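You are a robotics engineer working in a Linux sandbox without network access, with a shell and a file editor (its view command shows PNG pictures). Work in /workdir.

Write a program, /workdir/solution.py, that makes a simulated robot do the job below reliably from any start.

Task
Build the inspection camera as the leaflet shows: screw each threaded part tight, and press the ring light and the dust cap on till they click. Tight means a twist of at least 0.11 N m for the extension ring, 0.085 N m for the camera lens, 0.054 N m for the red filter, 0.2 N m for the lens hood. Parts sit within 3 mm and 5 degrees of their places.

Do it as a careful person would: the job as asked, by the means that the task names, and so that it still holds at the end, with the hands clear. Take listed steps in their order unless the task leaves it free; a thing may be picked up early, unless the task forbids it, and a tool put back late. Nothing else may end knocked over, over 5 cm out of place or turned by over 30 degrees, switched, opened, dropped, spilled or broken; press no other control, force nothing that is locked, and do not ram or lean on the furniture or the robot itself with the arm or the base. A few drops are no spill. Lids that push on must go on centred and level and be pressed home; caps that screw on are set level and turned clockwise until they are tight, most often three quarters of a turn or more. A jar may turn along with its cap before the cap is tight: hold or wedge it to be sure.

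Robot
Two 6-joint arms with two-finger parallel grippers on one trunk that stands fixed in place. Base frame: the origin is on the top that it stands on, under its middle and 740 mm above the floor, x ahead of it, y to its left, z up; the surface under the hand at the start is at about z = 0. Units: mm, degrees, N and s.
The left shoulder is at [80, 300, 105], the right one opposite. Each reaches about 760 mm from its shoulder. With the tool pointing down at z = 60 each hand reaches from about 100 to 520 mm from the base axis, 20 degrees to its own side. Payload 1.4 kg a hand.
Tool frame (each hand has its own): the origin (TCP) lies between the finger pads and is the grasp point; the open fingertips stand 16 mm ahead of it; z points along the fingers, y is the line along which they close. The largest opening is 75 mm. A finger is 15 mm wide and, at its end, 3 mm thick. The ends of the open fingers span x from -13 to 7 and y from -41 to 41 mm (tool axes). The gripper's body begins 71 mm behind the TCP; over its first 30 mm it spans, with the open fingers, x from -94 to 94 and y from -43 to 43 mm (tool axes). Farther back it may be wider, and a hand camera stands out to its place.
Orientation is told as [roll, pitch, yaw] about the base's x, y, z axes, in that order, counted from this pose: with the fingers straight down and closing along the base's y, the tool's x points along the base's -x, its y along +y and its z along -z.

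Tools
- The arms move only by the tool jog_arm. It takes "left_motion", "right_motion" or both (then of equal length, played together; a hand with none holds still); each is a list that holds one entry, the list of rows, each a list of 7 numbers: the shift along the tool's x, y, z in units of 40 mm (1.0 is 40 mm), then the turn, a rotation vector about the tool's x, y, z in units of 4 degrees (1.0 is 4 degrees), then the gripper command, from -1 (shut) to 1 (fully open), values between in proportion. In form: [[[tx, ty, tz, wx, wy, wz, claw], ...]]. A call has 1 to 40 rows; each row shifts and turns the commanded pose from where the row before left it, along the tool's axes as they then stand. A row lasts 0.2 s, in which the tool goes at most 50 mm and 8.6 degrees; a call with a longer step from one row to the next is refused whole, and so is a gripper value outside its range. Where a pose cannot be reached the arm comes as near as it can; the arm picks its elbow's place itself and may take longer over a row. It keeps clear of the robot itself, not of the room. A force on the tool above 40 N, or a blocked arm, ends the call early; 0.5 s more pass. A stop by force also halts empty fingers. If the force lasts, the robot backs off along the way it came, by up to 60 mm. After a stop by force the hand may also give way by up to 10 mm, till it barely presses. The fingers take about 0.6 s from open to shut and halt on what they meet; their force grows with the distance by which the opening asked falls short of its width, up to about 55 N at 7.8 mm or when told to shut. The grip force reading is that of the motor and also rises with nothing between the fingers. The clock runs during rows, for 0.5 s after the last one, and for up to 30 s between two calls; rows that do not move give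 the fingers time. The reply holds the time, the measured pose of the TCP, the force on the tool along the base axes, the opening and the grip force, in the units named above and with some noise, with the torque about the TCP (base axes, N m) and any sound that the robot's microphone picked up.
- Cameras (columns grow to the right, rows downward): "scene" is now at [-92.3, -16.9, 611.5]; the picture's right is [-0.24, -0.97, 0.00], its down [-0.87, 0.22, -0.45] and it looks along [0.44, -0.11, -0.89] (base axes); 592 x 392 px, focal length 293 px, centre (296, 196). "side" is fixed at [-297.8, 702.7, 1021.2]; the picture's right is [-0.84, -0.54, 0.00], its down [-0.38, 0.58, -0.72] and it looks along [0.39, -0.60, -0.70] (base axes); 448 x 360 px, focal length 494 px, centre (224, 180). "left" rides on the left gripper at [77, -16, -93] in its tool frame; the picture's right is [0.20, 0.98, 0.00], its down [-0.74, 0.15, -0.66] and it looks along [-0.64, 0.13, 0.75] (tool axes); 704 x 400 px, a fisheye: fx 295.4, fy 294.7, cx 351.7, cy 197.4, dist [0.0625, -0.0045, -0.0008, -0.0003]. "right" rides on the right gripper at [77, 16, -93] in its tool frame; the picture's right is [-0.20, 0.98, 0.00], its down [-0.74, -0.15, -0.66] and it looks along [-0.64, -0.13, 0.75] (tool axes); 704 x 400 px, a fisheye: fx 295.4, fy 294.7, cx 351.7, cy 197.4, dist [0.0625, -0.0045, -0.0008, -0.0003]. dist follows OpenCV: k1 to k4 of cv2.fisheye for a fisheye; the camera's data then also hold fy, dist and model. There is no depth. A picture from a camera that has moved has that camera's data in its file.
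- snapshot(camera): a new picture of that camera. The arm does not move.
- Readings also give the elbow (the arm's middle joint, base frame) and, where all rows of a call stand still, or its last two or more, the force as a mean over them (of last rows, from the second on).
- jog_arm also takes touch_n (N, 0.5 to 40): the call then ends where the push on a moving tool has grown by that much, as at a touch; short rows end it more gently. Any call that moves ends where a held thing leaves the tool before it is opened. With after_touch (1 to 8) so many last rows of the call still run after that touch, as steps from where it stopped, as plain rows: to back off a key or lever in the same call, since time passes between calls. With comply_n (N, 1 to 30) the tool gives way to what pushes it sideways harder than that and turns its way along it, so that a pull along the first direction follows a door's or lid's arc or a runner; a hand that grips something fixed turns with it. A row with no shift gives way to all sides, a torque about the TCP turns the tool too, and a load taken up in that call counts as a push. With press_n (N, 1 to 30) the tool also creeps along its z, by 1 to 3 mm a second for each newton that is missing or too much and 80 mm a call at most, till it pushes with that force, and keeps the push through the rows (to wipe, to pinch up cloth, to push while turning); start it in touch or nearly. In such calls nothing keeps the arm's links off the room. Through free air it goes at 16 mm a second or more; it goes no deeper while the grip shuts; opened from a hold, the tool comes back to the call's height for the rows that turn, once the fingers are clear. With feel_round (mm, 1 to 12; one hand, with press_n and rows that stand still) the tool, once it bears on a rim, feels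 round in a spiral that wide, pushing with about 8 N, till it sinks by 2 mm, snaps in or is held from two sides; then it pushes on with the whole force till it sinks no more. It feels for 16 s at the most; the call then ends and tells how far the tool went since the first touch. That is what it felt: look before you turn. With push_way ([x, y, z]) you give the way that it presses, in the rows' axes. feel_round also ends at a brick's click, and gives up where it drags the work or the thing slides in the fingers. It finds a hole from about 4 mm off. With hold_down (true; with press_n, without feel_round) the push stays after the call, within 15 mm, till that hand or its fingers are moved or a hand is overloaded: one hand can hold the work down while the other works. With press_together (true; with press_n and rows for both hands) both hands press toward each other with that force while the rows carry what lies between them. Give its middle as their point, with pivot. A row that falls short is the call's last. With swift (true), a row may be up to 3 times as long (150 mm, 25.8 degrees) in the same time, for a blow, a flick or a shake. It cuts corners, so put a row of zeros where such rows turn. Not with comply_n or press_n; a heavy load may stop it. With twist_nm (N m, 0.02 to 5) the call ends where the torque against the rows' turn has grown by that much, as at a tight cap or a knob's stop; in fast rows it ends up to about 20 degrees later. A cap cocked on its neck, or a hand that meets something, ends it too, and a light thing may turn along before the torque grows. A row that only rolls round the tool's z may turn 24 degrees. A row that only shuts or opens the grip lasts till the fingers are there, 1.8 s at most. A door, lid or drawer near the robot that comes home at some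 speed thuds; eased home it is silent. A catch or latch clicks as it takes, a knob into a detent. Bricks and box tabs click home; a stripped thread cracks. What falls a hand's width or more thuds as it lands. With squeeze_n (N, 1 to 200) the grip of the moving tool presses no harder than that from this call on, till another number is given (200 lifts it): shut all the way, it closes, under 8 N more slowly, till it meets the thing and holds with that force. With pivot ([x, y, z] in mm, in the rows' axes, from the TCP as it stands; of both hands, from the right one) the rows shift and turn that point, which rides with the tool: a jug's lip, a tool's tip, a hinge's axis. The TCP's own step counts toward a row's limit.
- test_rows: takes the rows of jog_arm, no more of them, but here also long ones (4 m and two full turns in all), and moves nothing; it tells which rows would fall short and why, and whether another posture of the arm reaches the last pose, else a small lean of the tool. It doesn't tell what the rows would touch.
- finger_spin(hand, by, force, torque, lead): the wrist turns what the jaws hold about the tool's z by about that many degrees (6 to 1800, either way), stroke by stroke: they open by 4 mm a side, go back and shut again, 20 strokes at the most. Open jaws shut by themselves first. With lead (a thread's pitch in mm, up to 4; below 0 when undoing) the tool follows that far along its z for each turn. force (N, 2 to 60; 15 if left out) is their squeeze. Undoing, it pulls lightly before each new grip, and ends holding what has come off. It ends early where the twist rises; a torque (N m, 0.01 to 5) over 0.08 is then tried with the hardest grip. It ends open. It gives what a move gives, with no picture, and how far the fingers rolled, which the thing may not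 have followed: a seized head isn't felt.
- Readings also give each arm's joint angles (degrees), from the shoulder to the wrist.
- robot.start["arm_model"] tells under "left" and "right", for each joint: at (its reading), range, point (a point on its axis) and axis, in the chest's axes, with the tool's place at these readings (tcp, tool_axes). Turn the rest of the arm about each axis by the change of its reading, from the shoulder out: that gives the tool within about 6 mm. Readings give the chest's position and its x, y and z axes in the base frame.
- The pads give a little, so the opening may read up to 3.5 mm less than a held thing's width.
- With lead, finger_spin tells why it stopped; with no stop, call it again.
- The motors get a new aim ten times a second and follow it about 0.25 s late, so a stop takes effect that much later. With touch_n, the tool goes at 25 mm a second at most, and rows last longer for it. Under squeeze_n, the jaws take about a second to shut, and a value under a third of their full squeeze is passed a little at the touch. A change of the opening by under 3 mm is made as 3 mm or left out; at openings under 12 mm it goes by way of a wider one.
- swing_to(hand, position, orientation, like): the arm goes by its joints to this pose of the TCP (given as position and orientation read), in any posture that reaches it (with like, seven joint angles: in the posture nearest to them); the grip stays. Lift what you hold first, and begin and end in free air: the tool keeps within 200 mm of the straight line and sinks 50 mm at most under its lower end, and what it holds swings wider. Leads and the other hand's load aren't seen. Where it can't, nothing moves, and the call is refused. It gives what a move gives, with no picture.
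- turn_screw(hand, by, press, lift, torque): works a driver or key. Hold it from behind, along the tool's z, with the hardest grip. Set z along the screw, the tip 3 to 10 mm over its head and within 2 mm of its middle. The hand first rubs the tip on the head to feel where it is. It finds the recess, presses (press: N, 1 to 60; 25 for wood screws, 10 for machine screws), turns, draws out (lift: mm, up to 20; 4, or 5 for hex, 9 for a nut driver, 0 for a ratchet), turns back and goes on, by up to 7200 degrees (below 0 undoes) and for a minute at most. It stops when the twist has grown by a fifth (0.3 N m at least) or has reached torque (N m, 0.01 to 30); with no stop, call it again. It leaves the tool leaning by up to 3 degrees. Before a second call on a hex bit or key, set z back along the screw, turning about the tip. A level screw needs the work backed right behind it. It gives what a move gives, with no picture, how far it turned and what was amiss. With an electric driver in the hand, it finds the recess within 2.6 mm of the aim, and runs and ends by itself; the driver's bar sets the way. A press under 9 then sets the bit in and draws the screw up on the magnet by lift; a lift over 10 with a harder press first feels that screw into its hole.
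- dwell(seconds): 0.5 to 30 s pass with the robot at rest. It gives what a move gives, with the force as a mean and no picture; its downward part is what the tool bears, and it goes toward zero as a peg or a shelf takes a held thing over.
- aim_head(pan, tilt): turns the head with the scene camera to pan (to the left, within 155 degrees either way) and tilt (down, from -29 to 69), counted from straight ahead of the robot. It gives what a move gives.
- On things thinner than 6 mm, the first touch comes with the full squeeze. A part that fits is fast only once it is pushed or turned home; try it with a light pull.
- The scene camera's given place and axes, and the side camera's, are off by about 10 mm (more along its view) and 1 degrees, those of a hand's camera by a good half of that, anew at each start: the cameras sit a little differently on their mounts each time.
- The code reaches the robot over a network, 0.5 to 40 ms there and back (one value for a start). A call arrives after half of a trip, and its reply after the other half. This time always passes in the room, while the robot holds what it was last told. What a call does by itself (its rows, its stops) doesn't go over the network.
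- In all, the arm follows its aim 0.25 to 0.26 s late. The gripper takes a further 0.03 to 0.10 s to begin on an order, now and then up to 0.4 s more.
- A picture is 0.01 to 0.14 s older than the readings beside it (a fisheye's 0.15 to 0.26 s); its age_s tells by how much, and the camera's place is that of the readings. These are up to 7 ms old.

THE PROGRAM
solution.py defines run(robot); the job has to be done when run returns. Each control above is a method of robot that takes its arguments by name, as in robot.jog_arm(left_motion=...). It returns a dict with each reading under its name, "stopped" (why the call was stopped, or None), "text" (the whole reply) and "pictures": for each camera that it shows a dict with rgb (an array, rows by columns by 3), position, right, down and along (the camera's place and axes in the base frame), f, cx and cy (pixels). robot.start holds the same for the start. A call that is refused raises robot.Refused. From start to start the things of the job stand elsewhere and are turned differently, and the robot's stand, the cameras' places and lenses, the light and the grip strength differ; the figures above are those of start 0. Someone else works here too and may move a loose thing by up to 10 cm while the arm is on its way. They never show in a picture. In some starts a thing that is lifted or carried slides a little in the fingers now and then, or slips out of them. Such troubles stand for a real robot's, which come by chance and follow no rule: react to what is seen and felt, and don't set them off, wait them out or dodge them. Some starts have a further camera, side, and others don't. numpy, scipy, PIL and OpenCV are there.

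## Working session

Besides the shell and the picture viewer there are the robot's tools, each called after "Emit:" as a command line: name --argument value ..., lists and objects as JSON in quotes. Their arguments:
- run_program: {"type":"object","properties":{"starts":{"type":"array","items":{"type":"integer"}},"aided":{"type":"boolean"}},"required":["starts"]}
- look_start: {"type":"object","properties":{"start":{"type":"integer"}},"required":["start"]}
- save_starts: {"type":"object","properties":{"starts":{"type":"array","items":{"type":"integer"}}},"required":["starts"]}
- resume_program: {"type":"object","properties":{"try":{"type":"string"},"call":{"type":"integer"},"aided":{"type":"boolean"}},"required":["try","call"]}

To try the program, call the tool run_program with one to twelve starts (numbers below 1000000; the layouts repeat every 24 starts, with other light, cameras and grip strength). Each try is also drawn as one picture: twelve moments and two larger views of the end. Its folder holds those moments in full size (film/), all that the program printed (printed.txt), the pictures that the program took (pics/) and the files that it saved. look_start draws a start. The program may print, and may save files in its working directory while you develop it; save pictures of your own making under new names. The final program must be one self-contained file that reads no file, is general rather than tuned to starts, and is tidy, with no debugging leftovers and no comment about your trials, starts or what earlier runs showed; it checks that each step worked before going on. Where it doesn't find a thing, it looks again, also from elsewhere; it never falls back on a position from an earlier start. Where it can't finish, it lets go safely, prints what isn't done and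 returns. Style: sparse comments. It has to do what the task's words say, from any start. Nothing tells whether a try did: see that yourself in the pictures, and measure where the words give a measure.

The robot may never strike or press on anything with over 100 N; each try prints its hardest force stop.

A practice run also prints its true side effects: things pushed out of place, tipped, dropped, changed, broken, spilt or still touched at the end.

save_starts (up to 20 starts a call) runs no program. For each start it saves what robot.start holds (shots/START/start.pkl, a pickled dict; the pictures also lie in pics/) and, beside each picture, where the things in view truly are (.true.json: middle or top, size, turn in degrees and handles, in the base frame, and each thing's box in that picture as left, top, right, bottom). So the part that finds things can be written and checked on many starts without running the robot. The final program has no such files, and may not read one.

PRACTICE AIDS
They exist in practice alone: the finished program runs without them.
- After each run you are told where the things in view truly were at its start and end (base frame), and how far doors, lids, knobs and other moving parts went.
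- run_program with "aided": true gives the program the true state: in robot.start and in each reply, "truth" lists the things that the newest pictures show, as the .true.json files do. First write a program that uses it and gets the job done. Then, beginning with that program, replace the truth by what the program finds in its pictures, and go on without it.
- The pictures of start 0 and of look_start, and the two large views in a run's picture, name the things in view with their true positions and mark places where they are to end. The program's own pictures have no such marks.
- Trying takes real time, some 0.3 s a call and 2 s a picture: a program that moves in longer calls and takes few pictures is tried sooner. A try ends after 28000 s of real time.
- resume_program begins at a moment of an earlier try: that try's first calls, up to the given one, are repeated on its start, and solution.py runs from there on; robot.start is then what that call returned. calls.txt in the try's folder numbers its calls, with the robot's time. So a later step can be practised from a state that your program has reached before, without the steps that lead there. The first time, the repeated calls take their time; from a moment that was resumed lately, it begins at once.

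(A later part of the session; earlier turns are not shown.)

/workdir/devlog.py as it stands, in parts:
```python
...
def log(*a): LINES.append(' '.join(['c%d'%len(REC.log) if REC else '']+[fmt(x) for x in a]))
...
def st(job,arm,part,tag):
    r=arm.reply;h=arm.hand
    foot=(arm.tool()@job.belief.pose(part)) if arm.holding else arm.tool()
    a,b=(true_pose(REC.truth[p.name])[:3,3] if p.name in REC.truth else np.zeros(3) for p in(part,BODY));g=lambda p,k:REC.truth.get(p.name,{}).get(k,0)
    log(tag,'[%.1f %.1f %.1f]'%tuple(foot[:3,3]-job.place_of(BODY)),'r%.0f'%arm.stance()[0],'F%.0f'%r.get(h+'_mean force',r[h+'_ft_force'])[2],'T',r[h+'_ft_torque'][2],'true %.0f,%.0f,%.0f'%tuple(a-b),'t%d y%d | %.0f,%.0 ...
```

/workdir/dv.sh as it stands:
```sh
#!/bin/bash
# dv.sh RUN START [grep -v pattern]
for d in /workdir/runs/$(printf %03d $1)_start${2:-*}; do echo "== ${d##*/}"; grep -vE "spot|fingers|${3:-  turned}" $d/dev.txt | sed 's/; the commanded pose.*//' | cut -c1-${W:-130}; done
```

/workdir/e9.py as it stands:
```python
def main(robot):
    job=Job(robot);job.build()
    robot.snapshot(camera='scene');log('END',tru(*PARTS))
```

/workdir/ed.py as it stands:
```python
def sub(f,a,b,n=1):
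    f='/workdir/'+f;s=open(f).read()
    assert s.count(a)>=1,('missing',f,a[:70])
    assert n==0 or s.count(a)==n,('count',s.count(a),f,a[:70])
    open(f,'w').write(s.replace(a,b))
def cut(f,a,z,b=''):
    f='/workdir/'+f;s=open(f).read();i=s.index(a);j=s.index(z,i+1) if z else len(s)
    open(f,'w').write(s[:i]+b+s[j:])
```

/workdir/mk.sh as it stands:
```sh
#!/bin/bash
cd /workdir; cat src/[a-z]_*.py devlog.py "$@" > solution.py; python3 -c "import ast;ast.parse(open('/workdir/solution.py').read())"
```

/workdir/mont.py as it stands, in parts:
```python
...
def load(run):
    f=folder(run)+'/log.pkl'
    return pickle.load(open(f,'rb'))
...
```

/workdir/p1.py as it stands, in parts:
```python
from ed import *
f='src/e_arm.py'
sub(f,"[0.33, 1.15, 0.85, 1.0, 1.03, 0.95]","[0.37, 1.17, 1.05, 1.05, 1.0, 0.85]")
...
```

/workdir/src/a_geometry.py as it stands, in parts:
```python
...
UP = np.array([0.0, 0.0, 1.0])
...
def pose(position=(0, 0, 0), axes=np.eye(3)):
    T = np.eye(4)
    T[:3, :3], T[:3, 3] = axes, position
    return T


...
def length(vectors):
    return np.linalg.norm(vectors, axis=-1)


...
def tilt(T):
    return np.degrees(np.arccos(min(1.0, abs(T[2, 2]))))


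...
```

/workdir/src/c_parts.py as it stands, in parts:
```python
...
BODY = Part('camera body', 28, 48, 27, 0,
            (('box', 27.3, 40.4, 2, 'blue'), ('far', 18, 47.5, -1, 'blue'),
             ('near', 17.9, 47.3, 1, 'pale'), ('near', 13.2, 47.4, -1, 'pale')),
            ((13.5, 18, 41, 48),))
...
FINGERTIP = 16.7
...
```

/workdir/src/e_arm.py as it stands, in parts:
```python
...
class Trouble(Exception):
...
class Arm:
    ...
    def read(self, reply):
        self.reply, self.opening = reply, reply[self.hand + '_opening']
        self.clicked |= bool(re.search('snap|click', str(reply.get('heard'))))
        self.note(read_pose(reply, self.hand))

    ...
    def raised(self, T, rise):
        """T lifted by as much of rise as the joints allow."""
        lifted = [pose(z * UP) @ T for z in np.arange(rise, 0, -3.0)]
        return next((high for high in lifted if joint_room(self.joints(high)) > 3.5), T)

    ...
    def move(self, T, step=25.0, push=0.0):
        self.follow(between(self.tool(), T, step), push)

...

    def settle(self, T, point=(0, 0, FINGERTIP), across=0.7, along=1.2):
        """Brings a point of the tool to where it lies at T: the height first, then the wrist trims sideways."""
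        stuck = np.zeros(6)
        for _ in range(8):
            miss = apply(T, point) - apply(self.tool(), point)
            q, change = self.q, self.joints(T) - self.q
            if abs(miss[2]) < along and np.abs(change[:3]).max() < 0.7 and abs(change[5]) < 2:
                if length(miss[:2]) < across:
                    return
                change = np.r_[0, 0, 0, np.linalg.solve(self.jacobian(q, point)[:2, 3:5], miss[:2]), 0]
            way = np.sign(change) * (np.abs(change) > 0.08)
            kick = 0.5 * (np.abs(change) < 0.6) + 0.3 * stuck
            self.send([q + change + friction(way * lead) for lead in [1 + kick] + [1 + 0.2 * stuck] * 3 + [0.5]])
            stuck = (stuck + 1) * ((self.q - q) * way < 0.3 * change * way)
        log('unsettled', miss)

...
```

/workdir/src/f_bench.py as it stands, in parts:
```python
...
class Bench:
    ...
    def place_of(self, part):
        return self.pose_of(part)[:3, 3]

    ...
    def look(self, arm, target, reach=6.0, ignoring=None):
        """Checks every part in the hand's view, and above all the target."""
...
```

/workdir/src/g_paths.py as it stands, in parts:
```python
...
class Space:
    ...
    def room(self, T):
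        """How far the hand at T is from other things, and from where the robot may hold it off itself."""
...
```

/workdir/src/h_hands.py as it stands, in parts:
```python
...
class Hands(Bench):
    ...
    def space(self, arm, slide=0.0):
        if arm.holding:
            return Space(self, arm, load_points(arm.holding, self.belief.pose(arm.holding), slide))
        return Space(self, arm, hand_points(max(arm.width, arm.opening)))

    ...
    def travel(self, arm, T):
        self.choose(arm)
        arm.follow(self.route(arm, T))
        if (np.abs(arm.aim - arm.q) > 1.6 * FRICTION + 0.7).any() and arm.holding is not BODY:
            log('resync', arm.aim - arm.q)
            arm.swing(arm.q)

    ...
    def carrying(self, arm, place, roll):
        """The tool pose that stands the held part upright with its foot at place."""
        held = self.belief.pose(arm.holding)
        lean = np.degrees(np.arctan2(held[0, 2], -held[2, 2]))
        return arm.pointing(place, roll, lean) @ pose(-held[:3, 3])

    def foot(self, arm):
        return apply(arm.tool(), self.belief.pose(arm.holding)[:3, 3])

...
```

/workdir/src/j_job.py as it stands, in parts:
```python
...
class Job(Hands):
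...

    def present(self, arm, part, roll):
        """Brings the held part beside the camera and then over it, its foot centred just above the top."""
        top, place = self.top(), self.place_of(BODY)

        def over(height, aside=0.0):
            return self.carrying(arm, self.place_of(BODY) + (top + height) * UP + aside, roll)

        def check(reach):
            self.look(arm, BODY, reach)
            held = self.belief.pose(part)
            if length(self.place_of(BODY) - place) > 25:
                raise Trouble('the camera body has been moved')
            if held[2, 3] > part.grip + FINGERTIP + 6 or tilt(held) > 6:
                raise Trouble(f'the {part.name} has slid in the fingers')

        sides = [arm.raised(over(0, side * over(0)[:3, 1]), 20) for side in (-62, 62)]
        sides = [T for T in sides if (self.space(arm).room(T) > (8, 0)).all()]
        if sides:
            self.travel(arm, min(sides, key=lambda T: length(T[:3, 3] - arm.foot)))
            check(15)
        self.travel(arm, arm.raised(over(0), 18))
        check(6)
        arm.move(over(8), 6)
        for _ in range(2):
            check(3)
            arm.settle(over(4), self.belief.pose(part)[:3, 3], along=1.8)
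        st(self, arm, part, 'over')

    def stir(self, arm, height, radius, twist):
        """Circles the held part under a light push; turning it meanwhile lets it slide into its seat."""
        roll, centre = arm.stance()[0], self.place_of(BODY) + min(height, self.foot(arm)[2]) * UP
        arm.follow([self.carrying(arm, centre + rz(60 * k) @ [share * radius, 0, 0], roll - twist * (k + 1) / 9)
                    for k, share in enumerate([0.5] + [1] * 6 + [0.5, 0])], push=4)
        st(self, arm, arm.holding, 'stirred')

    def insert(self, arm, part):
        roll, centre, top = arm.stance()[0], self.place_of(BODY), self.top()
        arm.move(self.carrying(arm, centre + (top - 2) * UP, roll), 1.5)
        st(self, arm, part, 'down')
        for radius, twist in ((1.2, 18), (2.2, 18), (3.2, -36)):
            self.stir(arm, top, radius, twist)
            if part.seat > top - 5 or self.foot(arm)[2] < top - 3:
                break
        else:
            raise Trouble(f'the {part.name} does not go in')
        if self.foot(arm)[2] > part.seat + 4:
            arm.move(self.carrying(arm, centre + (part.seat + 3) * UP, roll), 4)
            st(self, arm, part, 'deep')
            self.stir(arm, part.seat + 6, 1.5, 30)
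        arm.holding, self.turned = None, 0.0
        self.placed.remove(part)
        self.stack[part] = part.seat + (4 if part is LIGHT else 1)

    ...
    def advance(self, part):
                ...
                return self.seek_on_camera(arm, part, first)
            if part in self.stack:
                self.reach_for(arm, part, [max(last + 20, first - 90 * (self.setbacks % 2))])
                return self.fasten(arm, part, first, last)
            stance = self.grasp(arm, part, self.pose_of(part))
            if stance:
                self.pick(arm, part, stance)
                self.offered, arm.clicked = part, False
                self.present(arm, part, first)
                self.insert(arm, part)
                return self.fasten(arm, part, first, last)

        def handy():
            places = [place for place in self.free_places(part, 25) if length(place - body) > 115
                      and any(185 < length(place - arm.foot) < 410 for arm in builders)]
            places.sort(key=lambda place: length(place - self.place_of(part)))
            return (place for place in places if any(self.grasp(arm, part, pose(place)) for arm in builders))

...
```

Emit:
run_program --starts '[11,3,6,7,9,13,15,16]' --aided true

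```text
start 11: the program ran to its end; ended at 1143 s after 577 calls; force stops 0; side effects: none; picture: runs/020_start11/film.png
truly, at the start (base frame, mm): camera body middle [227.0, -155.0, 24.0], turned 9.0 degrees; diffuser ring middle [151.0, -432.0, 6.0], turned 141.0 degrees; extension ring middle [344.0, 173.0, 8.0], turned 132.0 degrees; camera lens middle [154.0, 129.0, 19.0], turned 13.0 degrees; red filter middle [232.0, 13.0, 6.0], turned 108.0 degrees; ring light middle [358.0, -352.0, 29.0], turned -99.0 degrees; lens hood middle [268.0, -247.0, 11.0], turned 3.0 degrees; dust cap middle [350.0, -266.0, 10.0], turned 9.0 degrees; leaflet middle [580.0, -44.0, 133.0], turned -88.0 degrees
truly, at the end (base frame, mm): camera body middle [222.0, -145.0, 24.0], turned -158.0 degrees; diffuser ring middle [220.0, -140.0, 100.0], turned -158.0 degrees; extension ring middle [221.0, -140.0, 52.0], turned -69.0 degrees; camera lens middle [221.0, -140.0, 75.0], turned -128.0 degrees; red filter middle [221.0, -140.0, 97.0], turned 23.0 degrees; ring light middle [221.0, -140.0, 71.0], turned -114.0 degrees; lens hood middle [221.0, -140.0, 104.0], turned 62.0 degrees; dust cap middle [221.0, -140.0, 120.0], turned 28.0 degrees
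The camera is built.

start 3: the program ran to its end; ended at 1131 s after 603 calls; force stops 0; side effects: none; picture: runs/020_start3/film.png
truly, at the start (base frame, mm): camera body middle [147.0, -59.0, 24.0], turned -84.0 degrees; diffuser ring middle [337.0, -222.0, 6.0], turned -43.0 degrees; extension ring middle [353.0, 204.0, 8.0], turned -16.0 degrees; camera lens middle [223.0, 209.0, 19.0], turned 4.0 degrees; red filter middle [159.0, 214.0, 6.0], turned -178.0 degrees; ring light middle [333.0, -85.0, 29.0], turned -64.0 degrees; lens hood middle [223.0, 94.0, 11.0], turned -133.0 degrees; dust cap middle [225.0, 1.0, 10.0], turned 90.0 degrees; leaflet middle [526.0, 46.0, 133.0], turned -90.0 degrees
truly, at the end (base frame, mm): camera body middle [157.0, 26.0, 24.0], turned 147.0 degrees; diffuser ring middle [159.0, 29.0, 100.0], turned -58.0 degrees; extension ring middle [159.0, 29.0, 52.0], turned 68.0 degrees; camera lens middle [159.0, 29.0, 75.0], turned -132.0 degrees; red filter middle [159.0, 29.0, 97.0], turned 86.0 degrees; ring light middle [159.0, 29.0, 71.0], turned -128.0 degrees; lens hood middle [159.0, 29.0, 104.0], turned -117.0 degrees; dust cap middle [159.0, 29.0, 120.0], turned 99.0 degrees
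The camera is built.

start 6: the program ran to its end; ended at 1066 s after 551 calls; force stops 0; side effects: none; picture: runs/020_start6/film.png
truly, at the start (base frame, mm): camera body middle [211.0, -147.0, 24.0], turned 159.0 degrees; diffuser ring middle [306.0, -173.0, 6.0], turned -93.0 degrees; extension ring middle [127.0, 131.0, 8.0], turned -81.0 degrees; camera lens middle [393.0, 132.0, 19.0], turned 18.0 degrees; red filter middle [261.0, 133.0, 6.0], turned -8.0 degrees; ring light middle [389.0, -297.0, 29.0], turned 105.0 degrees; lens hood middle [299.0, 56.0, 11.0], turned -59.0 degrees; dust cap middle [389.0, -39.0, 10.0], turned -114.0 degrees; leaflet middle [565.0, -77.0, 133.0], turned -91.0 degrees
truly, at the end (base frame, mm): camera body middle [226.0, -39.0, 24.0], turned 29.0 degrees; diffuser ring middle [228.0, -43.0, 100.0], turned -123.0 degrees; extension ring middle [228.0, -43.0, 52.0], turned 148.0 degrees; camera lens middle [228.0, -43.0, 75.0], turned -126.0 degrees; red filter middle [228.0, -43.0, 97.0], turned -87.0 degrees; ring light middle [228.0, -43.0, 71.0], turned 112.0 degrees; lens hood middle [228.0, -43.0, 104.0], turned -46.0 degrees; dust cap middle [228.0, -43.0, 120.0], turned -102.0 degrees
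The camera is built.

start 7: the program ran to its end; ended at 1170 s after 611 calls; force stops 0; side effects: none; picture: runs/020_start7/film.png
truly, at the start (base frame, mm): camera body middle [271.0, 188.0, 24.0], turned -176.0 degrees; diffuser ring middle [284.0, -26.0, 6.0], turned 125.0 degrees; extension ring middle [365.0, 97.0, 8.0], turned -116.0 degrees; camera lens middle [284.0, -181.0, 19.0], turned -140.0 degrees; red filter middle [149.0, 87.0, 6.0], turned -143.0 degrees; ring light middle [182.0, -21.0, 29.0], turned -23.0 degrees; lens hood middle [283.0, -337.0, 11.0], turned 9.0 degrees; dust cap middle [405.0, -11.0, 10.0], turned -145.0 degrees; leaflet middle [572.0, -69.0, 133.0], turned -92.0 degrees
truly, at the end (base frame, mm): camera body middle [278.0, 177.0, 24.0], turned 33.0 degrees; diffuser ring middle [281.0, 173.0, 100.0], turned 85.0 degrees; extension ring middle [281.0, 174.0, 52.0], turned 98.0 degrees; camera lens middle [281.0, 174.0, 75.0], turned 59.0 degrees; red filter middle [281.0, 174.0, 97.0], turned -171.0 degrees; ring light middle [281.0, 174.0, 71.0], turned -41.0 degrees; lens hood middle [281.0, 174.0, 104.0], turned 95.0 degrees; dust cap middle [281.0, 174.0, 120.0], turned -151.0 degrees
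The camera is built.

start 9: the program ran to its end; ended at 1092 s after 566 calls; force stops 0; side effects: none; picture: runs/020_start9/film.png
truly, at the start (base frame, mm): camera body middle [293.0, -320.0, 24.0], turned -16.0 degrees; diffuser ring middle [401.0, -29.0, 6.0], turned 101.0 degrees; extension ring middle [230.0, -215.0, 8.0], turned 57.0 degrees; camera lens middle [357.0, -142.0, 19.0], turned -110.0 degrees; red filter middle [256.0, -122.0, 6.0], turned 106.0 degrees; ring light middle [87.0, -90.0, 29.0], turned 136.0 degrees; lens hood middle [233.0, -47.0, 11.0], turned 106.0 degrees; dust cap middle [214.0, 65.0, 10.0], turned -76.0 degrees; leaflet middle [573.0, -101.0, 133.0], turned -88.0 degrees
truly, at the end (base frame, mm): camera body middle [298.0, -307.0, 24.0], turned -170.0 degrees; diffuser ring middle [298.0, -302.0, 100.0], turned -25.0 degrees; extension ring middle [297.0, -302.0, 52.0], turned -131.0 degrees; camera lens middle [297.0, -302.0, 75.0], turned 101.0 degrees; red filter middle [297.0, -302.0, 97.0], turned 5.0 degrees; ring light middle [297.0, -302.0, 71.0], turned 164.0 degrees; lens hood middle [297.0, -302.0, 104.0], turned 9.0 degrees; dust cap middle [297.0, -302.0, 120.0], turned -162.0 degrees
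The camera is built.

start 13: the program ran to its end; ended at 1058 s after 540 calls; force stops 0; side effects: none; picture: runs/020_start13/film.png
truly, at the start (base frame, mm): camera body middle [312.0, -97.0, 24.0], turned 94.0 degrees; diffuser ring middle [240.0, -293.0, 6.0], turned 172.0 degrees; extension ring middle [303.0, 69.0, 8.0], turned 18.0 degrees; camera lens middle [169.0, -43.0, 19.0], turned 122.0 degrees; red filter middle [343.0, 165.0, 6.0], turned 20.0 degrees; ring light middle [306.0, -185.0, 29.0], turned 129.0 degrees; lens hood middle [113.0, -161.0, 11.0], turned -88.0 degrees; dust cap middle [219.0, 104.0, 10.0], turned 6.0 degrees; leaflet middle [533.0, -14.0, 133.0], turned -94.0 degrees
truly, at the end (base frame, mm): camera body middle [233.0, 0.0, 24.0], turned 28.0 degrees; diffuser ring middle [235.0, -4.0, 100.0], turned 159.0 degrees; extension ring middle [235.0, -4.0, 52.0], turned -133.0 degrees; camera lens middle [235.0, -4.0, 75.0], turned 5.0 degrees; red filter middle [235.0, -4.0, 97.0], turned -81.0 degrees; ring light middle [235.0, -4.0, 71.0], turned 101.0 degrees; lens hood middle [235.0, -4.0, 104.0], turned 31.0 degrees; dust cap middle [235.0, -4.0, 120.0], turned -9.0 degrees
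The camera is built.

start 15: the program ran to its end; ended at 1207 s after 646 calls; force stops 0; side effects: none; picture: runs/020_start15/film.png
truly, at the start (base frame, mm): camera body middle [278.0, 6.0, 24.0], turned 174.0 degrees; diffuser ring middle [268.0, -90.0, 6.0], turned 20.0 degrees; extension ring middle [383.0, 103.0, 8.0], turned 139.0 degrees; camera lens middle [312.0, 89.0, 19.0], turned 163.0 degrees; red filter middle [238.0, 112.0, 6.0], turned 123.0 degrees; ring light middle [411.0, -43.0, 29.0], turned -139.0 degrees; lens hood middle [115.0, 62.0, 11.0], turned -96.0 degrees; dust cap middle [190.0, 217.0, 10.0], turned -61.0 degrees; leaflet middle [576.0, 58.0, 133.0], turned -88.0 degrees
truly, at the end (base frame, mm): camera body middle [212.0, -5.0, 24.0], turned 101.0 degrees; diffuser ring middle [216.0, -4.0, 100.0], turned 71.0 degrees; extension ring middle [216.0, -4.0, 52.0], turned -14.0 degrees; camera lens middle [216.0, -4.0, 75.0], turned 65.0 degrees; red filter middle [216.0, -4.0, 97.0], turned 16.0 degrees; ring light middle [216.0, -4.0, 71.0], turned -169.0 degrees; lens hood middle [216.0, -4.0, 104.0], turned 1.0 degrees; dust cap middle [216.0, -4.0, 120.0], turned -110.0 degrees
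The camera is built.

start 16: the program ran to its end; ended at 560 s after 305 calls; force stops 0; side effects: none; picture: runs/020_start16/film.png
truly, at the start (base frame, mm): camera body middle [251.0, 66.0, 24.0], turned -126.0 degrees; diffuser ring middle [291.0, -253.0, 6.0], turned 94.0 degrees; extension ring middle [154.0, 198.0, 8.0], turned 148.0 degrees; camera lens middle [299.0, -105.0, 19.0], turned 66.0 degrees; red filter middle [349.0, -9.0, 6.0], turned 45.0 degrees; ring light middle [158.0, -182.0, 29.0], turned -166.0 degrees; lens hood middle [60.0, -84.0, 11.0], turned 172.0 degrees; dust cap middle [269.0, 262.0, 10.0], turned 58.0 degrees; leaflet middle [531.0, -122.0, 133.0], turned -92.0 degrees
truly, at the end (base frame, mm): camera body middle [205.0, 12.0, 24.0], turned -68.0 degrees; diffuser ring middle [291.0, -253.0, 6.0], turned 94.0 degrees; extension ring middle [201.0, 10.0, 52.0], turned 150.0 degrees; camera lens middle [153.0, -76.0, 16.0], turned -5.0 degrees; red filter middle [349.0, -9.0, 6.0], turned 45.0 degrees; ring light middle [158.0, -182.0, 29.0], turned -166.0 degrees; lens hood middle [60.0, -84.0, 11.0], turned 172.0 degrees; dust cap middle [269.0, 262.0, 10.0], turned 58.0 degrees; leaflet middle [531.0, -122.0, 133.0], turned -92.0 degrees
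Not mounted: camera lens, red filter, ring light, diffuser ring, lens hood, dust cap
```

```bash
cd /workdir; cat > sm.sh <<'E'
#!/bin/bash
# sm.sh RUN : short summary
for d in /workdir/runs/$(printf %03d $1)_start${2:-*}; do echo "== ${d##*/} tight: $(grep 'tight after' $d/dev.txt | awk '{printf "%d ",$4}') meas: $(grep 'measured' $d/dev.txt | sed 's/.* \([01]\.[0-9]*\) \[.*/\1/' | tr '\n' ' ') unsettled $(grep -c unsettled $d/dev.txt) carried $(grep carried $d/dev.txt | awk '{printf "%s ",substr($3 $4,1,3) substr($4,1,2)}')"; grep -E 'TROUBLE|GONE|CRASH|REFUSED|bad grip|resync|  !|tested [0-9]+ [0-9]+ [a-z]|Error' $d/dev.txt | grep -vE "snap|click" | sed 's/; the commanded pose.*//' | cut -c1-${W:-140}; done
E
chmod +x sm.sh; ./sm.sh 20
```

```text
== 020_start11 tight: 1131 1106 1094 1108  meas: 0.83 0.99 1.00 0.98 0.99 1.00 1.00  unsettled 1 carried extri 
c71 TROUBLE the extension ring is not where it was ring 313,255,0 y141 t0 | body 228,-159,0 y9 t0
c420 resync [-1.54 -0.69 0.68 -0.99 0.29 -0.36]
== 020_start13 tight: 1094 1106 1108 1092  meas: 0.87 0.92 1.00 0.91 0.94 1.00 1.00  unsettled 3 carried cambo 
== 020_start15 tight: 1105 1093 1155 1092  meas: c62   ! jog_arm stopped in row 7 (left hand): the held thing left the tool; the commanded pose is now the measured one  0.76 0.90 1.00 1.00 1.00 1.00 1.00 1.00  unsettled 5 carried cambo 
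c62   ! jog_arm stopped in row 7 (left hand): the held thing left the tool
c63 TROUBLE the extension ring is not where it was ring 427,113,0 y138 t0 | body 210,2,0 y-144 t0
c70 TROUBLE the extension ring is not where it was ring 427,113,0 y138 t0 | body 210,2,0 y-144 t0
== 020_start16 tight: 1082  meas: 0.83 0.48  unsettled 0 carried cambo 
c187 bad grip 0.00
c187 TROUBLE the camera lens is not where it was lens 153,-76,-7 y-5 t90 | body 201,10,0 y-68 t0
c202 TROUBLE the camera lens is not where it was lens 153,-76,-7 y-5 t90 | body 201,10,0 y-68 t0
c214 TROUBLE the camera lens is not where it was lens 153,-76,-7 y-5 t90 | body 201,10,0 y-68 t0
c223 tested 10 7 row 9, 10, 13, 16 (row 9: the arm would meet the robot's body; short by 6.0 mm and 1.0 deg
c223 TROUBLE the camera lens is not where it was lens 153,-76,-7 y-5 t90 | body 201,10,0 y-68 t0
c232 TROUBLE the camera lens is not where it was lens 153,-76,-7 y-5 t90 | body 201,10,0 y-68 t0
c265 TROUBLE the camera lens is not where it was lens 153,-76,-7 y-5 t90 | body 201,10,0 y-68 t0
c298 TROUBLE the camera lens is not where it was lens 153,-76,-7 y-5 t90 | body 201,10,0 y-68 t0
== 020_start3 tight: 1095 1094 1106 1093  meas: 0.90 0.87 1.00 0.96 1.00 1.00 1.00  unsettled 1 carried cambo dusca 
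c52 TROUBLE the extension ring is not where it was ring 371,301,0 y-25 t0 | body 142,21,0 y-93 t0
== 020_start6 tight: 1107 1119 1108 1082  meas: 0.92 0.97 1.00 0.95 1.00 1.00 1.00  unsettled 4 carried cambo 
== 020_start7 tight: 1119 1108 1107 1083  meas: 0.88 1.00 1.00 0.95 1.00 0.98 1.00  unsettled 4 carried camle lenho 
== 020_start9 tight: 1107 1094 1119 1094  meas: 1.00 1.00 1.00 0.98 0.96 1.00 1.00  unsettled 8 carried 
```

```bash
cd /workdir && export OMP_NUM_THREADS=1; W=170 ./dv.sh 20 15 | sed -n 2,12p; W=170 ./dv.sh 20 16 | sed -n 10,22p; python3 - <<'E'
from mont import *
d=load('20.16')
for c in range(168,192):
    e=d['log'][c-1];r=e['r'];h='right'
    print(c,e['call'],r.get('time'),r.get(h+'_position'),r.get(h+'_opening'),r.get(h+'_gripper_force'),r.get('heard'),[(f['name'][-5:],round(float(f['support']),2)) for f in e.get('fits',[])[:1]])
E
python3 fm.py "20.15:66,67,68,69,70 20.16:170,171,172,173,174,175,176,177,178,179,180,181,182,183" 5 1.0
```

```text
c37 picked camera body left 46.84 0.00 55.90
c48 carried camera body left [204.00 6.00 0.00]
c59 picked extension ring left 108.00 0.00 30.20
c62   ! jog_arm stopped in row 7 (left hand): the held thing left the tool
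c63 TROUBLE the extension ring is not where it was ring 427,113,0 y138 t0 | body 210,2,0 y-144 t0
c68 measured extension ring 0.76 [-7.93 -2.96 6.49 -0.06 -2.59 0.05]
c70 TROUBLE the extension ring is not where it was ring 427,113,0 y138 t0 | body 210,2,0 y-144 t0
c74 tested 27 0 
c79 tested 19 0 
c89 picked extension ring left 108.00 0.00 30.20
c92 tested 15 0 
c148 measured extension ring 0.83 [0.37 -0.14 -0.06 -1.06 -0.77 -0.01]
c148 MOUNTED ring 201,10,44 y150 t0 | body 201,10,0 y-68 t0
c159 picked camera lens right 108.00 0.00 30.70
c174 over [0.1 -0.3 64.7] r108 F-1 T 0.00 true 0,1,66 t1 y161 | 201,10 y-68
c175 down [-1.1 -2.0 58.6] r107 F4 T 0.01 true -1,-2,60 t1 y160 | 201,10 y-68
c176 stirred [-1.3 -5.1 58.5] r89 F2 T 0.07 true -1,-4,59 t1 y142 | 201,10 y-68
c187 bad grip 0.00
c187 TROUBLE the camera lens is not where it was lens 153,-76,-7 y-5 t90 | body 201,10,0 y-68 t0
c194 measured camera lens 0.48 [-2.66 -3.35 -6.99 6.12 -4.41 -0.04]
c199 tested 16 7 
c200 tested 16 0 
c202 TROUBLE the camera lens is not where it was lens 153,-76,-7 y-5 t90 | body 201,10,0 y-68 t0
c206 tested 16 0 
168 jog_arm 317.1 [206.8, -8.0, 95.7] 30.7 41.3 None []
169 jog_arm 318.6 [208.2, -3.9, 98.1] 30.7 41.6 None []
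170 jog_arm 320.1 [207.2, -3.8, 97.6] 30.7 41.7 None []
171 snapshot None None None None None [(' lens', 0.88)]
172 jog_arm 321.9 [205.9, -3.8, 99.2] 30.7 41.2 None []
173 jog_arm 323.4 [207.5, -2.0, 102.3] 30.7 41.0 None []
174 jog_arm 325.0 [207.0, -4.1, 101.9] 30.7 41.0 None []
175 jog_arm 327.1 [205.7, -5.4, 95.7] 30.7 41.0 None []
176 jog_arm 330.0 [204.5, -8.1, 95.7] 30.7 41.3 None []
177 jog_arm 330.9 [204.5, -7.9, 95.7] 30.7 52.4 None []
178 jog_arm 334.9 [197.5, -10.5, 97.7] 30.7 52.0 None []
179 jog_arm 335.8 [198.1, -11.6, 98.6] 30.7 52.5 None []
180 jog_arm 336.9 [197.8, -11.5, 98.7] 47.7 0.0 None []
181 snapshot None None None None None [('ilter', 0.94)]
182 jog_arm 339.1 [201.8, -3.1, 94.4] 47.7 0.0 None []
183 jog_arm 342.8 [209.6, -6.6, 93.2] 47.7 0.1 None []
184 snapshot None None None None None [('light', 0.99)]
185 jog_arm 344.7 [209.5, -4.8, 92.7] 47.7 0.2 None []
186 jog_arm 346.2 [208.5, -3.8, 92.5] 47.7 0.0 None []
187 jog_arm 347.3 [208.1, -3.6, 92.5] 0.0 27.3 None []
188 jog_arm 348.2 [208.8, -3.9, 92.6] 0.0 27.8 None []
189 jog_arm 349.6 [208.5, -3.8, 92.6] 54.1 0.2 None []
190 jog_arm 352.1 [209.9, -3.7, 145.5] 54.1 0.1 None []
191 jog_arm 359.5 [227.8, -418.3, 138.9] 54.1 0.1 None []
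4
```

View /workdir/v/a.png

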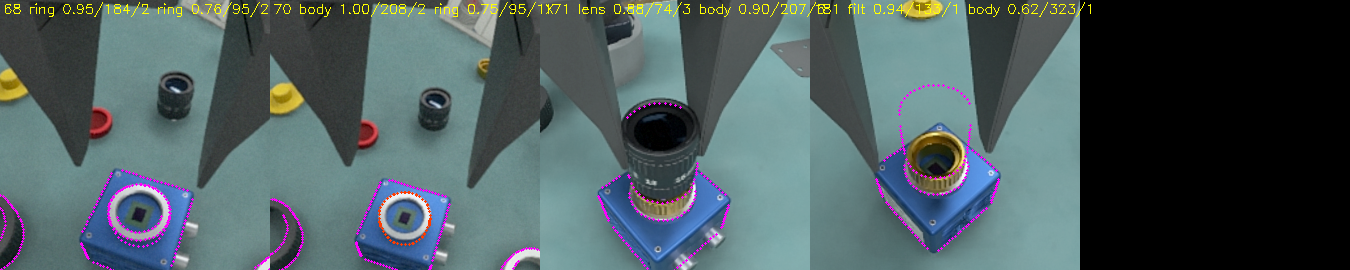

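```bash
cd /workdir && export OMP_NUM_THREADS=1; cat > ins.py <<'E'
import glob,re,sys,numpy as np
rows={}
for run in sys.argv[1].split(','):
  for d in sorted(glob.glob('/workdir/runs/%03d_start*'%int(run))):
    cur=None
    for l in open(d+'/dev.txt'):
        m=re.match(r'c\d+ picked (\w+ \w+) (left|right)',l)
        if m: cur=dict(part=m[1],hand=m[2],run=d.split('/')[-1].replace('_start','.')[1:],st=[]);rows.setdefault(m[1],[]).append(cur)
        m=re.match(r'c\d+ +(over|down|stirred|deep|turned)[^\[]*\[(.*?)\] r\S+ F(\S+) .*true (\S+) t(\d+).*\| (\S+)',l)
        if m and cur is not None and sum(s[0]=='turned' for s in cur['st'])<1:
            b=np.array(eval(m[6]),float)-[60,300 if cur['hand']=='left' else -300];u=b/np.hypot(*b);R=np.array([u,[-u[1],u[0]]])
            e=np.array(m[2].split(),float);t=np.array(eval(m[4]),float);e[:2]=R@e[:2];t[:2]=R@t[:2]
            cur['st'].append((m[1],e,t,int(m[3])))
for p,v in rows.items():
    if p=='camera body' or len(sys.argv)>2 and p.split()[-1] not in sys.argv[2] and p.split()[0] not in sys.argv[2]: continue
    print(p)
    for c in v:
        if c['st']: print(' %-6s'%c['run'],c['hand'][0],' | '.join(('%4.1f %4.1f %4.1f '%tuple(e) if k!='turned' else '')+'(%2.0f %2.0f %3.0f)'%tuple(t) for k,e,t,f in c['st']))
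E
python3 ins.py 19,20 'extension camera red'
```

```text
extension ring
 19.1   l -0.1 -0.2 51.7 (-1  0  51) | -0.1 -0.7 46.3 (-0 -1  46) | -0.5 -0.8 46.4 (-0 -1  46) | (-0 -1  46)
 19.11  r -0.3  0.5 53.1 (-1 -1  54) | -0.1  0.3 45.5 (-1 -1  47) |  0.1  0.9 44.4 (-1  1  46) | ( 1 -1  46)
 19.14  r  0.3  0.5 51.6 ( 1  1  52) | -0.9  0.0 45.6 ( 0  0  47) | -0.6  0.7 45.0 ( 1  1  46) | (-1  1  46)
 19.8   r  0.2  0.2 53.0 ( 1  0  54) |  0.4 -0.3 48.3 ( 1  0  49) | -1.1  0.8 45.2 ( 0  0  47) | ( 0 -1  46)
 20.11  r  0.4 -0.0 53.1 (-1 -1  55) |  0.4 -0.2 46.3 ( 0  0  48) | -0.7  0.4 44.7 (-1 -0  46) | (-1 -0  46)
 20.13  l  0.1 -0.6 51.4 ( 0  0  51) | -0.5  1.1 46.5 ( 0  0  46) | -1.0 -0.7 46.5 ( 0  0  46) | (-0 -1  46)
 20.15  l  0.1  0.4 51.7 ( 2  1  52) | -0.4  0.4 46.8 ( 1 -0  47) | -0.7 -0.1 45.7 ( 0  1  46) | ( 0  1  46)
 20.16  l  0.2  0.4 52.0 ( 1  3  54) |  1.3  1.4 48.2 ( 3  3  49) | -1.3  0.7 45.3 (-1  0  46) | (-1  0  46)
 20.3   l -0.2  0.2 52.7 (-1 -1  53) |  0.1 -0.0 46.1 (-0 -1  47) | -2.2  0.2 45.8 ( 0  0  46) | ( 0  0  46)
 20.6   l -0.2 -0.3 51.2 (-1 -1  52) |  0.3  0.5 45.6 ( 0  0  47) | -0.7 -0.7 45.2 (-1  0  46) | (-1  0  46)
 20.7   l  0.2 -0.6 52.6 (-0 -1  53) |  0.6  0.4 46.2 (-1  0  47) |  0.4 -0.4 46.1 (-0  1  46) | ( 0  0  46)
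 20.9   r  0.6  0.1 51.8 ( 1  0  52) | -1.1 -0.1 45.8 (-1 -0  47) | -1.1  0.1 45.2 (-1 -0  46) | (-1 -0  46)
camera lens
 19.1   r  0.2  0.5 65.7 (-0  1  65) | -1.0  0.4 58.5 ( 0  0  59) | -0.8  0.4 58.6 ( 0  0  59) | ( 0  0  58)
 19.11  r -0.5  0.4 64.0 (-1  1  63) | -0.7  0.6 59.0 ( 0  0  59) | -0.5  0.9 58.8 ( 0  0  59) | ( 0  0  58)
 19.14  r -0.5  0.4 63.1 (-1  1  63) | -1.6 -0.6 59.1 ( 1  0  59) | -1.7 -0.4 58.4 ( 0  0  59) | ( 0  0  58)
 19.8   r  0.4  0.5 63.0 (-0  1  63) | -0.6  0.6 58.7 (-0  1  59) | -0.9  1.2 58.5 (-0  1  59) | ( 0  0  58)
 20.11  r  0.3 -0.4 64.7 ( 1  0  65) | -0.3 -0.3 58.5 ( 1  1  59) |  0.1  0.0 58.8 ( 1  0  59) | ( 1 -1  58)
 20.13  r -0.5 -0.4 63.5 ( 1  1  63) | -0.8 -0.0 58.7 ( 1  1  59) | -1.3 -0.8 58.3 ( 1  1  59) | ( 0  0  58)
 20.15  l -0.5  0.3 63.6 ( 0  0  63) | -1.1 -0.2 59.1 ( 0  0  59) | -0.7 -1.0 58.6 (-1  0  59) | ( 0  1  58)
 20.16  r -0.2 -0.2 64.7 ( 1  0  66) | -2.3  0.2 58.6 (-2  0  60) | -5.2 -0.9 58.5 (-4 -1  59) | (-12  1  59)
 20.3   l  0.2  0.2 64.3 ( 0  0  64) | -0.6  0.1 58.4 ( 0  0  59) | -0.4 -0.1 58.3 (-1  0  59) | ( 0  1  58)
 20.6   l  0.7  0.0 65.4 ( 1 -0  65) |  1.3  0.9 59.0 ( 0  0  59) |  1.3  0.2 58.6 ( 0  0  59) | ( 0  0  58)
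 20.7   l -0.1  0.4 64.8 (-2 -1  65) |  0.4  0.7 58.4 (-0  1  59) | -0.2  0.6 58.1 (-0  1  59) | (-0  1  58)
 20.9   r -0.4 -0.4 64.5 ( 0  0  64) | -0.4 -0.3 61.7 (-0  1  62) | -2.7  0.9 58.9 ( 1  0  59) | ( 1  0  58)
red filter
 19.1   l -0.1  0.1 97.9 ( 0  0  98) |  0.6  0.4 92.5 ( 0  0  93) | -0.1  0.3 91.8 ( 0  0  93) | ( 0  0  93)
 19.11  r -0.3  0.3 97.3 (-1 -0  98) | -1.2 -0.4 95.5 (-3 -0  96) | -1.9  0.9 92.9 (-4  0  94) | (-1  1  93)
 19.14  r  0.0  0.6 98.0 ( 0  0  99) | -0.2  0.1 91.5 (-1 -1  93) |  0.7  0.6 91.5 ( 0  0  93) | ( 1 -1  93)
 19.8   l -0.2  0.2 98.3 ( 1 -0  98) | -0.3 -0.2 93.3 ( 1 -0  93) | -0.4 -0.4 92.9 ( 0  1  93) | ( 0  1  93)
 20.11  r -0.1  0.6 97.9 ( 1  1  99) |  1.5  0.5 94.0 ( 1  2  95) |  0.9  1.1 91.6 ( 1  1  93) | (-1 -1  93)
 20.13  l  0.1 -0.0 96.9 (-0 -1  97) |  1.1  0.5 93.1 ( 0  1  93) | -0.2  0.1 92.2 ( 0  0  93) | ( 0  0  93)
 20.15  l -0.4  0.4 99.4 ( 1 -0 100) | -2.9 -0.3 93.5 (-2  0  94) | -4.4 -0.5 93.0 (-3 -1  94) | ( 0  1  93)
 20.3   l -0.4 -0.3 97.9 (-0 -1  98) | -0.5  0.5 92.6 ( 0  0  93) | -0.9 -0.0 92.4 (-0 -1  93) | (-0 -1  93)
 20.6   l  0.4  0.3 98.5 ( 0  0  99) |  2.5  0.6 93.1 ( 0  0  93) |  1.6  0.2 92.2 ( 0  0  93) | ( 1 -0  93)
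 20.7   l -0.6 -0.2 99.5 ( 0  0  99) |  0.6  0.7 92.7 ( 0  0  93) |  0.5  0.3 92.0 ( 0  0  93) | ( 1  0  93)
 20.9   r  0.3  0.4 99.6 ( 1  0 100) |  1.3  0.4 95.8 ( 1  1  96) |  0.3  0.9 92.2 (-0  1  93) | (-1  1  93)
```

```bash
cd /workdir && export OMP_NUM_THREADS=1; python3 - <<'E'
import glob,pickle,numpy as np
for f in sorted(glob.glob('runs/*/dev.txt')):
    if 'left the tool' not in open(f).read(): continue
    d=pickle.load(open(f.replace('dev.txt','log.pkl'),'rb'))
    for i,e in enumerate(d['log']):
        s=e['r'].get('stopped') or ''
        if 'left the tool' in s:
            h='left' if 'left hand' in s else 'right'
            prev=[x for x in d['log'][:i] if x['call']=='jog_arm'][-1]['r']
            T0={t['name']:t for t in prev.get('truth') or []};T1={t['name']:t for t in e['r'].get('truth') or []}
            n=min(T0,key=lambda k:np.linalg.norm(np.array(T0[k]['centre'])-prev[h+'_position']),default=None)
            print(f.split('/')[1],i+1,s[:18],len(e['args'][h+'_motion'][0]),h[0],prev[h+'_position'],'->',e['r'][h+'_position'],'op',prev[h+'_opening'],e['r'][h+'_opening'],n,T0.get(n,{}).get('centre'),'->',T1.get(n,{}).get('centre'),T1.get(n,{}).get('tilt'),e['r'].get('heard'))
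E
```

```text
013_start1 66 stopped in row 9 ( 29 r [373.5, -24.5, 64.5] -> [315.4, -48.3, 83.8] op 30.9 0.0 camera lens [375.0, -35.0, 41.0] -> [288.0, -56.0, 16.0] 90 None
013_start3 117 stopped in row 17  21 r [265.9, -145.4, 146.8] -> [267.7, -110.2, 136.8] op 52.9 21.3 ring light [268.0, -150.0, 148.0] -> [264.0, -119.0, 29.0] 0 thud
018_start8 327 stopped in row 9 ( 28 r [224.7, -426.2, 140.0] -> [288.2, -382.0, 110.9] op 52.9 32.1 ring light [222.0, -431.0, 101.0] -> [268.0, -399.0, 29.0] 0 None
020_start15 62 stopped in row 7 ( 17 l [388.1, 103.4, 46.3] -> [302.6, 99.3, 93.9] op 30.2 0.0 extension ring [384.0, 103.0, 30.0] -> [427.0, 113.0, 8.0] 2 None
```

```bash
cd /workdir && export OMP_NUM_THREADS=1; python3 ins.py 19,20 'light diffuser hood cap' | cut -c1-150 | awk 'NR==1 || /^[a-z]/ || /-[2-9]\.[0-9]/' 
```

```text
ring light
 19.11  r -0.1 -0.4 107.7 ( 0  0 107) | -1.9 -0.6 100.9 (-1 -0 100) | -2.1  1.5 97.8 (-2  1  97) | -1.8  0.5 48.2 (-2  1  48) | -0.4  1.4 47.6 (-0  1 
 20.13  r  0.1  0.1 105.5 ( 1  1 106) | -2.4 -0.6 98.9 (-1  0  99) | -3.9  0.8 88.8 (-2  1  89) | -1.1  0.1 46.5 ( 1  1  47) | -0.7  1.3 45.7 ( 1  1  
 20.15  r -0.7 -0.0 107.0 (-1 -0 108) | -1.6  0.2 96.6 (-2 -0  96) | -2.8  0.5 85.3 (-3  1  85) | -2.5 -0.7 47.5 (-3  1  48) | -0.2  0.8 46.3 ( 0  1  
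 20.3   r -0.6 -0.3 107.4 (-1 -0 107) |  0.1 -1.0 98.8 (-1  1  98) | -0.2  2.4 89.9 ( 0  3  90) |  1.7 -2.4 47.6 ( 0 -1  48) | -0.2 -0.2 46.8 (-1  1  
 20.6   r -0.3 -0.5 107.2 ( 0 -2 107) | -1.5  0.5 99.8 (-1  0 100) | -3.2  1.8 90.5 (-1  1  90) | -0.8  0.7 46.6 (-1  1  46) | -0.6  1.4 46.0 ( 1  1  
diffuser ring
 20.9   r -0.5  0.1 108.0 (-0  2 109) |  0.8 -0.1 104.7 ( 2  2 105) | -1.3 -0.4 98.9 ( 1  2  99) | -1.3 -0.3 99.9 (-0  2 100) | -2.0 -0.1 96.0 (-0  2 
lens hood
 19.1   r  0.1  0.1 110.0 (-1 -0 110) | -0.5 -0.4 104.3 ( 0  0 105) | -2.4  1.0 99.5 (-2  1 100) |  0.7 -0.8 95.2 ( 0  0  96) |  0.0  1.4 94.9 ( 0  0 
 19.8   r -0.2  0.2 110.5 ( 0  0 110) | -0.3 -0.4 104.3 (-1 -0 104) | -2.8  0.4 99.6 (-2  0 100) |  0.3 -0.6 95.3 ( 0  0  96) | -0.3 -0.5 95.1 (-0  1 
 20.15  l  0.5 -0.5 110.3 ( 1 -0 111) | -1.8 -0.3 103.2 (-1 -2 104) | -3.8 -0.1 99.6 (-2  0 100) |  0.1 -0.9 95.7 ( 0  0  96) | -0.1  1.2 94.9 ( 0  0 
dust cap
 19.8   r -0.2 -0.1 118.0 (-0  1 118) |  0.4 -2.1 114.2 (-0 -2 114) |  1.0 -2.6 113.7 ( 2 -1 114)
```

```bash
cd /workdir && export OMP_NUM_THREADS=1 && PYTHONPATH=/workdir python3 - <<'E'
from ed import *
cut('src/j_job.py',"    def present(self, arm, part, roll):","    def stir(","""    def over(self, arm, roll, height, aside=0.0):
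        return self.carrying(arm, self.place_of(BODY) + (self.top() + height) * UP + aside, roll)

    def check_offer(self, arm, reach):
        part, place = arm.holding, self.place_of(BODY)
        self.look(arm, BODY, reach)
        held = self.belief.pose(part)
        if length(self.place_of(BODY) - place) > 25:
            raise Trouble('the camera body has been moved')
        if held[2, 3] > part.grip + FINGERTIP + 6 or tilt(held) > 6:
            raise Trouble(f'the {part.name} has slid in the fingers')

    def present(self, arm, roll):
        \"\"\"Brings the held part beside the camera and then over it.\"\"\"
        across = self.over(arm, roll, 0)[:3, 1]
        sides = [arm.raised(self.over(arm, roll, 0, side * across), 20) for side in (-62, 62)]
        sides = [T for T in sides if (self.space(arm).room(T) > (8, 0)).all()]
        if sides:
            self.travel(arm, min(sides, key=lambda T: length(T[:3, 3] - arm.foot)))
            self.check_offer(arm, 15)
        self.travel(arm, arm.raised(self.over(arm, roll, 0), 18))
        self.check_offer(arm, 6)

""")
cut('src/j_job.py',"    def insert(self, arm, part):","        arm.holding, self.turned = None","""    def insert(self, arm, part, roll):
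        \"\"\"Centres the held part and lowers it into its seat; it is lifted again if it ends up on the rim.\"\"\"
        top = self.top()
        for radius, twist in ((1.2, 18), (1.2, 18), (2.2, 24), (3.2, 36)):
            arm.move(self.over(arm, roll, 8), 6)
            for _ in range(2):
                self.check_offer(arm, 3)
                arm.settle(self.over(arm, roll, 4), self.belief.pose(part)[:3, 3], along=1.8)
            st(self, arm, part, 'over')
            arm.move(self.over(arm, roll, 1), 1.5)
            arm.settle(self.over(arm, roll, self.foot(arm)[2] - top), self.belief.pose(part)[:3, 3], 1.2, 2.5, 3)
            arm.move(self.over(arm, roll, -2), 1.5)
            st(self, arm, part, 'down')
            self.stir(arm, top, radius, twist)
            off = self.foot(arm) - self.place_of(BODY)
            if length(off[:2]) < 1.8 + radius / 2 if part.seat > top - 5 else off[2] < top - 3:
                break
            log('again', off)
        else:
            raise Trouble(f'the {part.name} does not go in')
        if off[2] > part.seat + 4:
            arm.move(self.over(arm, roll, part.seat + 3 - top), 4)
            st(self, arm, part, 'deep')
            self.stir(arm, part.seat + 6, 1.5, 30)
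""")
sub('src/j_job.py',"""                self.present(arm, part, first)
                self.insert(arm, part)""","""                self.present(arm, first)
                self.insert(arm, part, first)""")
sub('src/e_arm.py',"across=0.7, along=1.2):","across=0.7, along=1.2, tries=8):")
sub('src/e_arm.py',"        for _ in range(8):\n            miss","        for _ in range(tries):\n            miss")
E
sed -i 's/TROUBLE|GONE/TROUBLE|again|GONE/; s/grep .measured./grep "[0-9] measured"/' sm.sh; ./mk.sh e9.py
```

```text
(no output)
```

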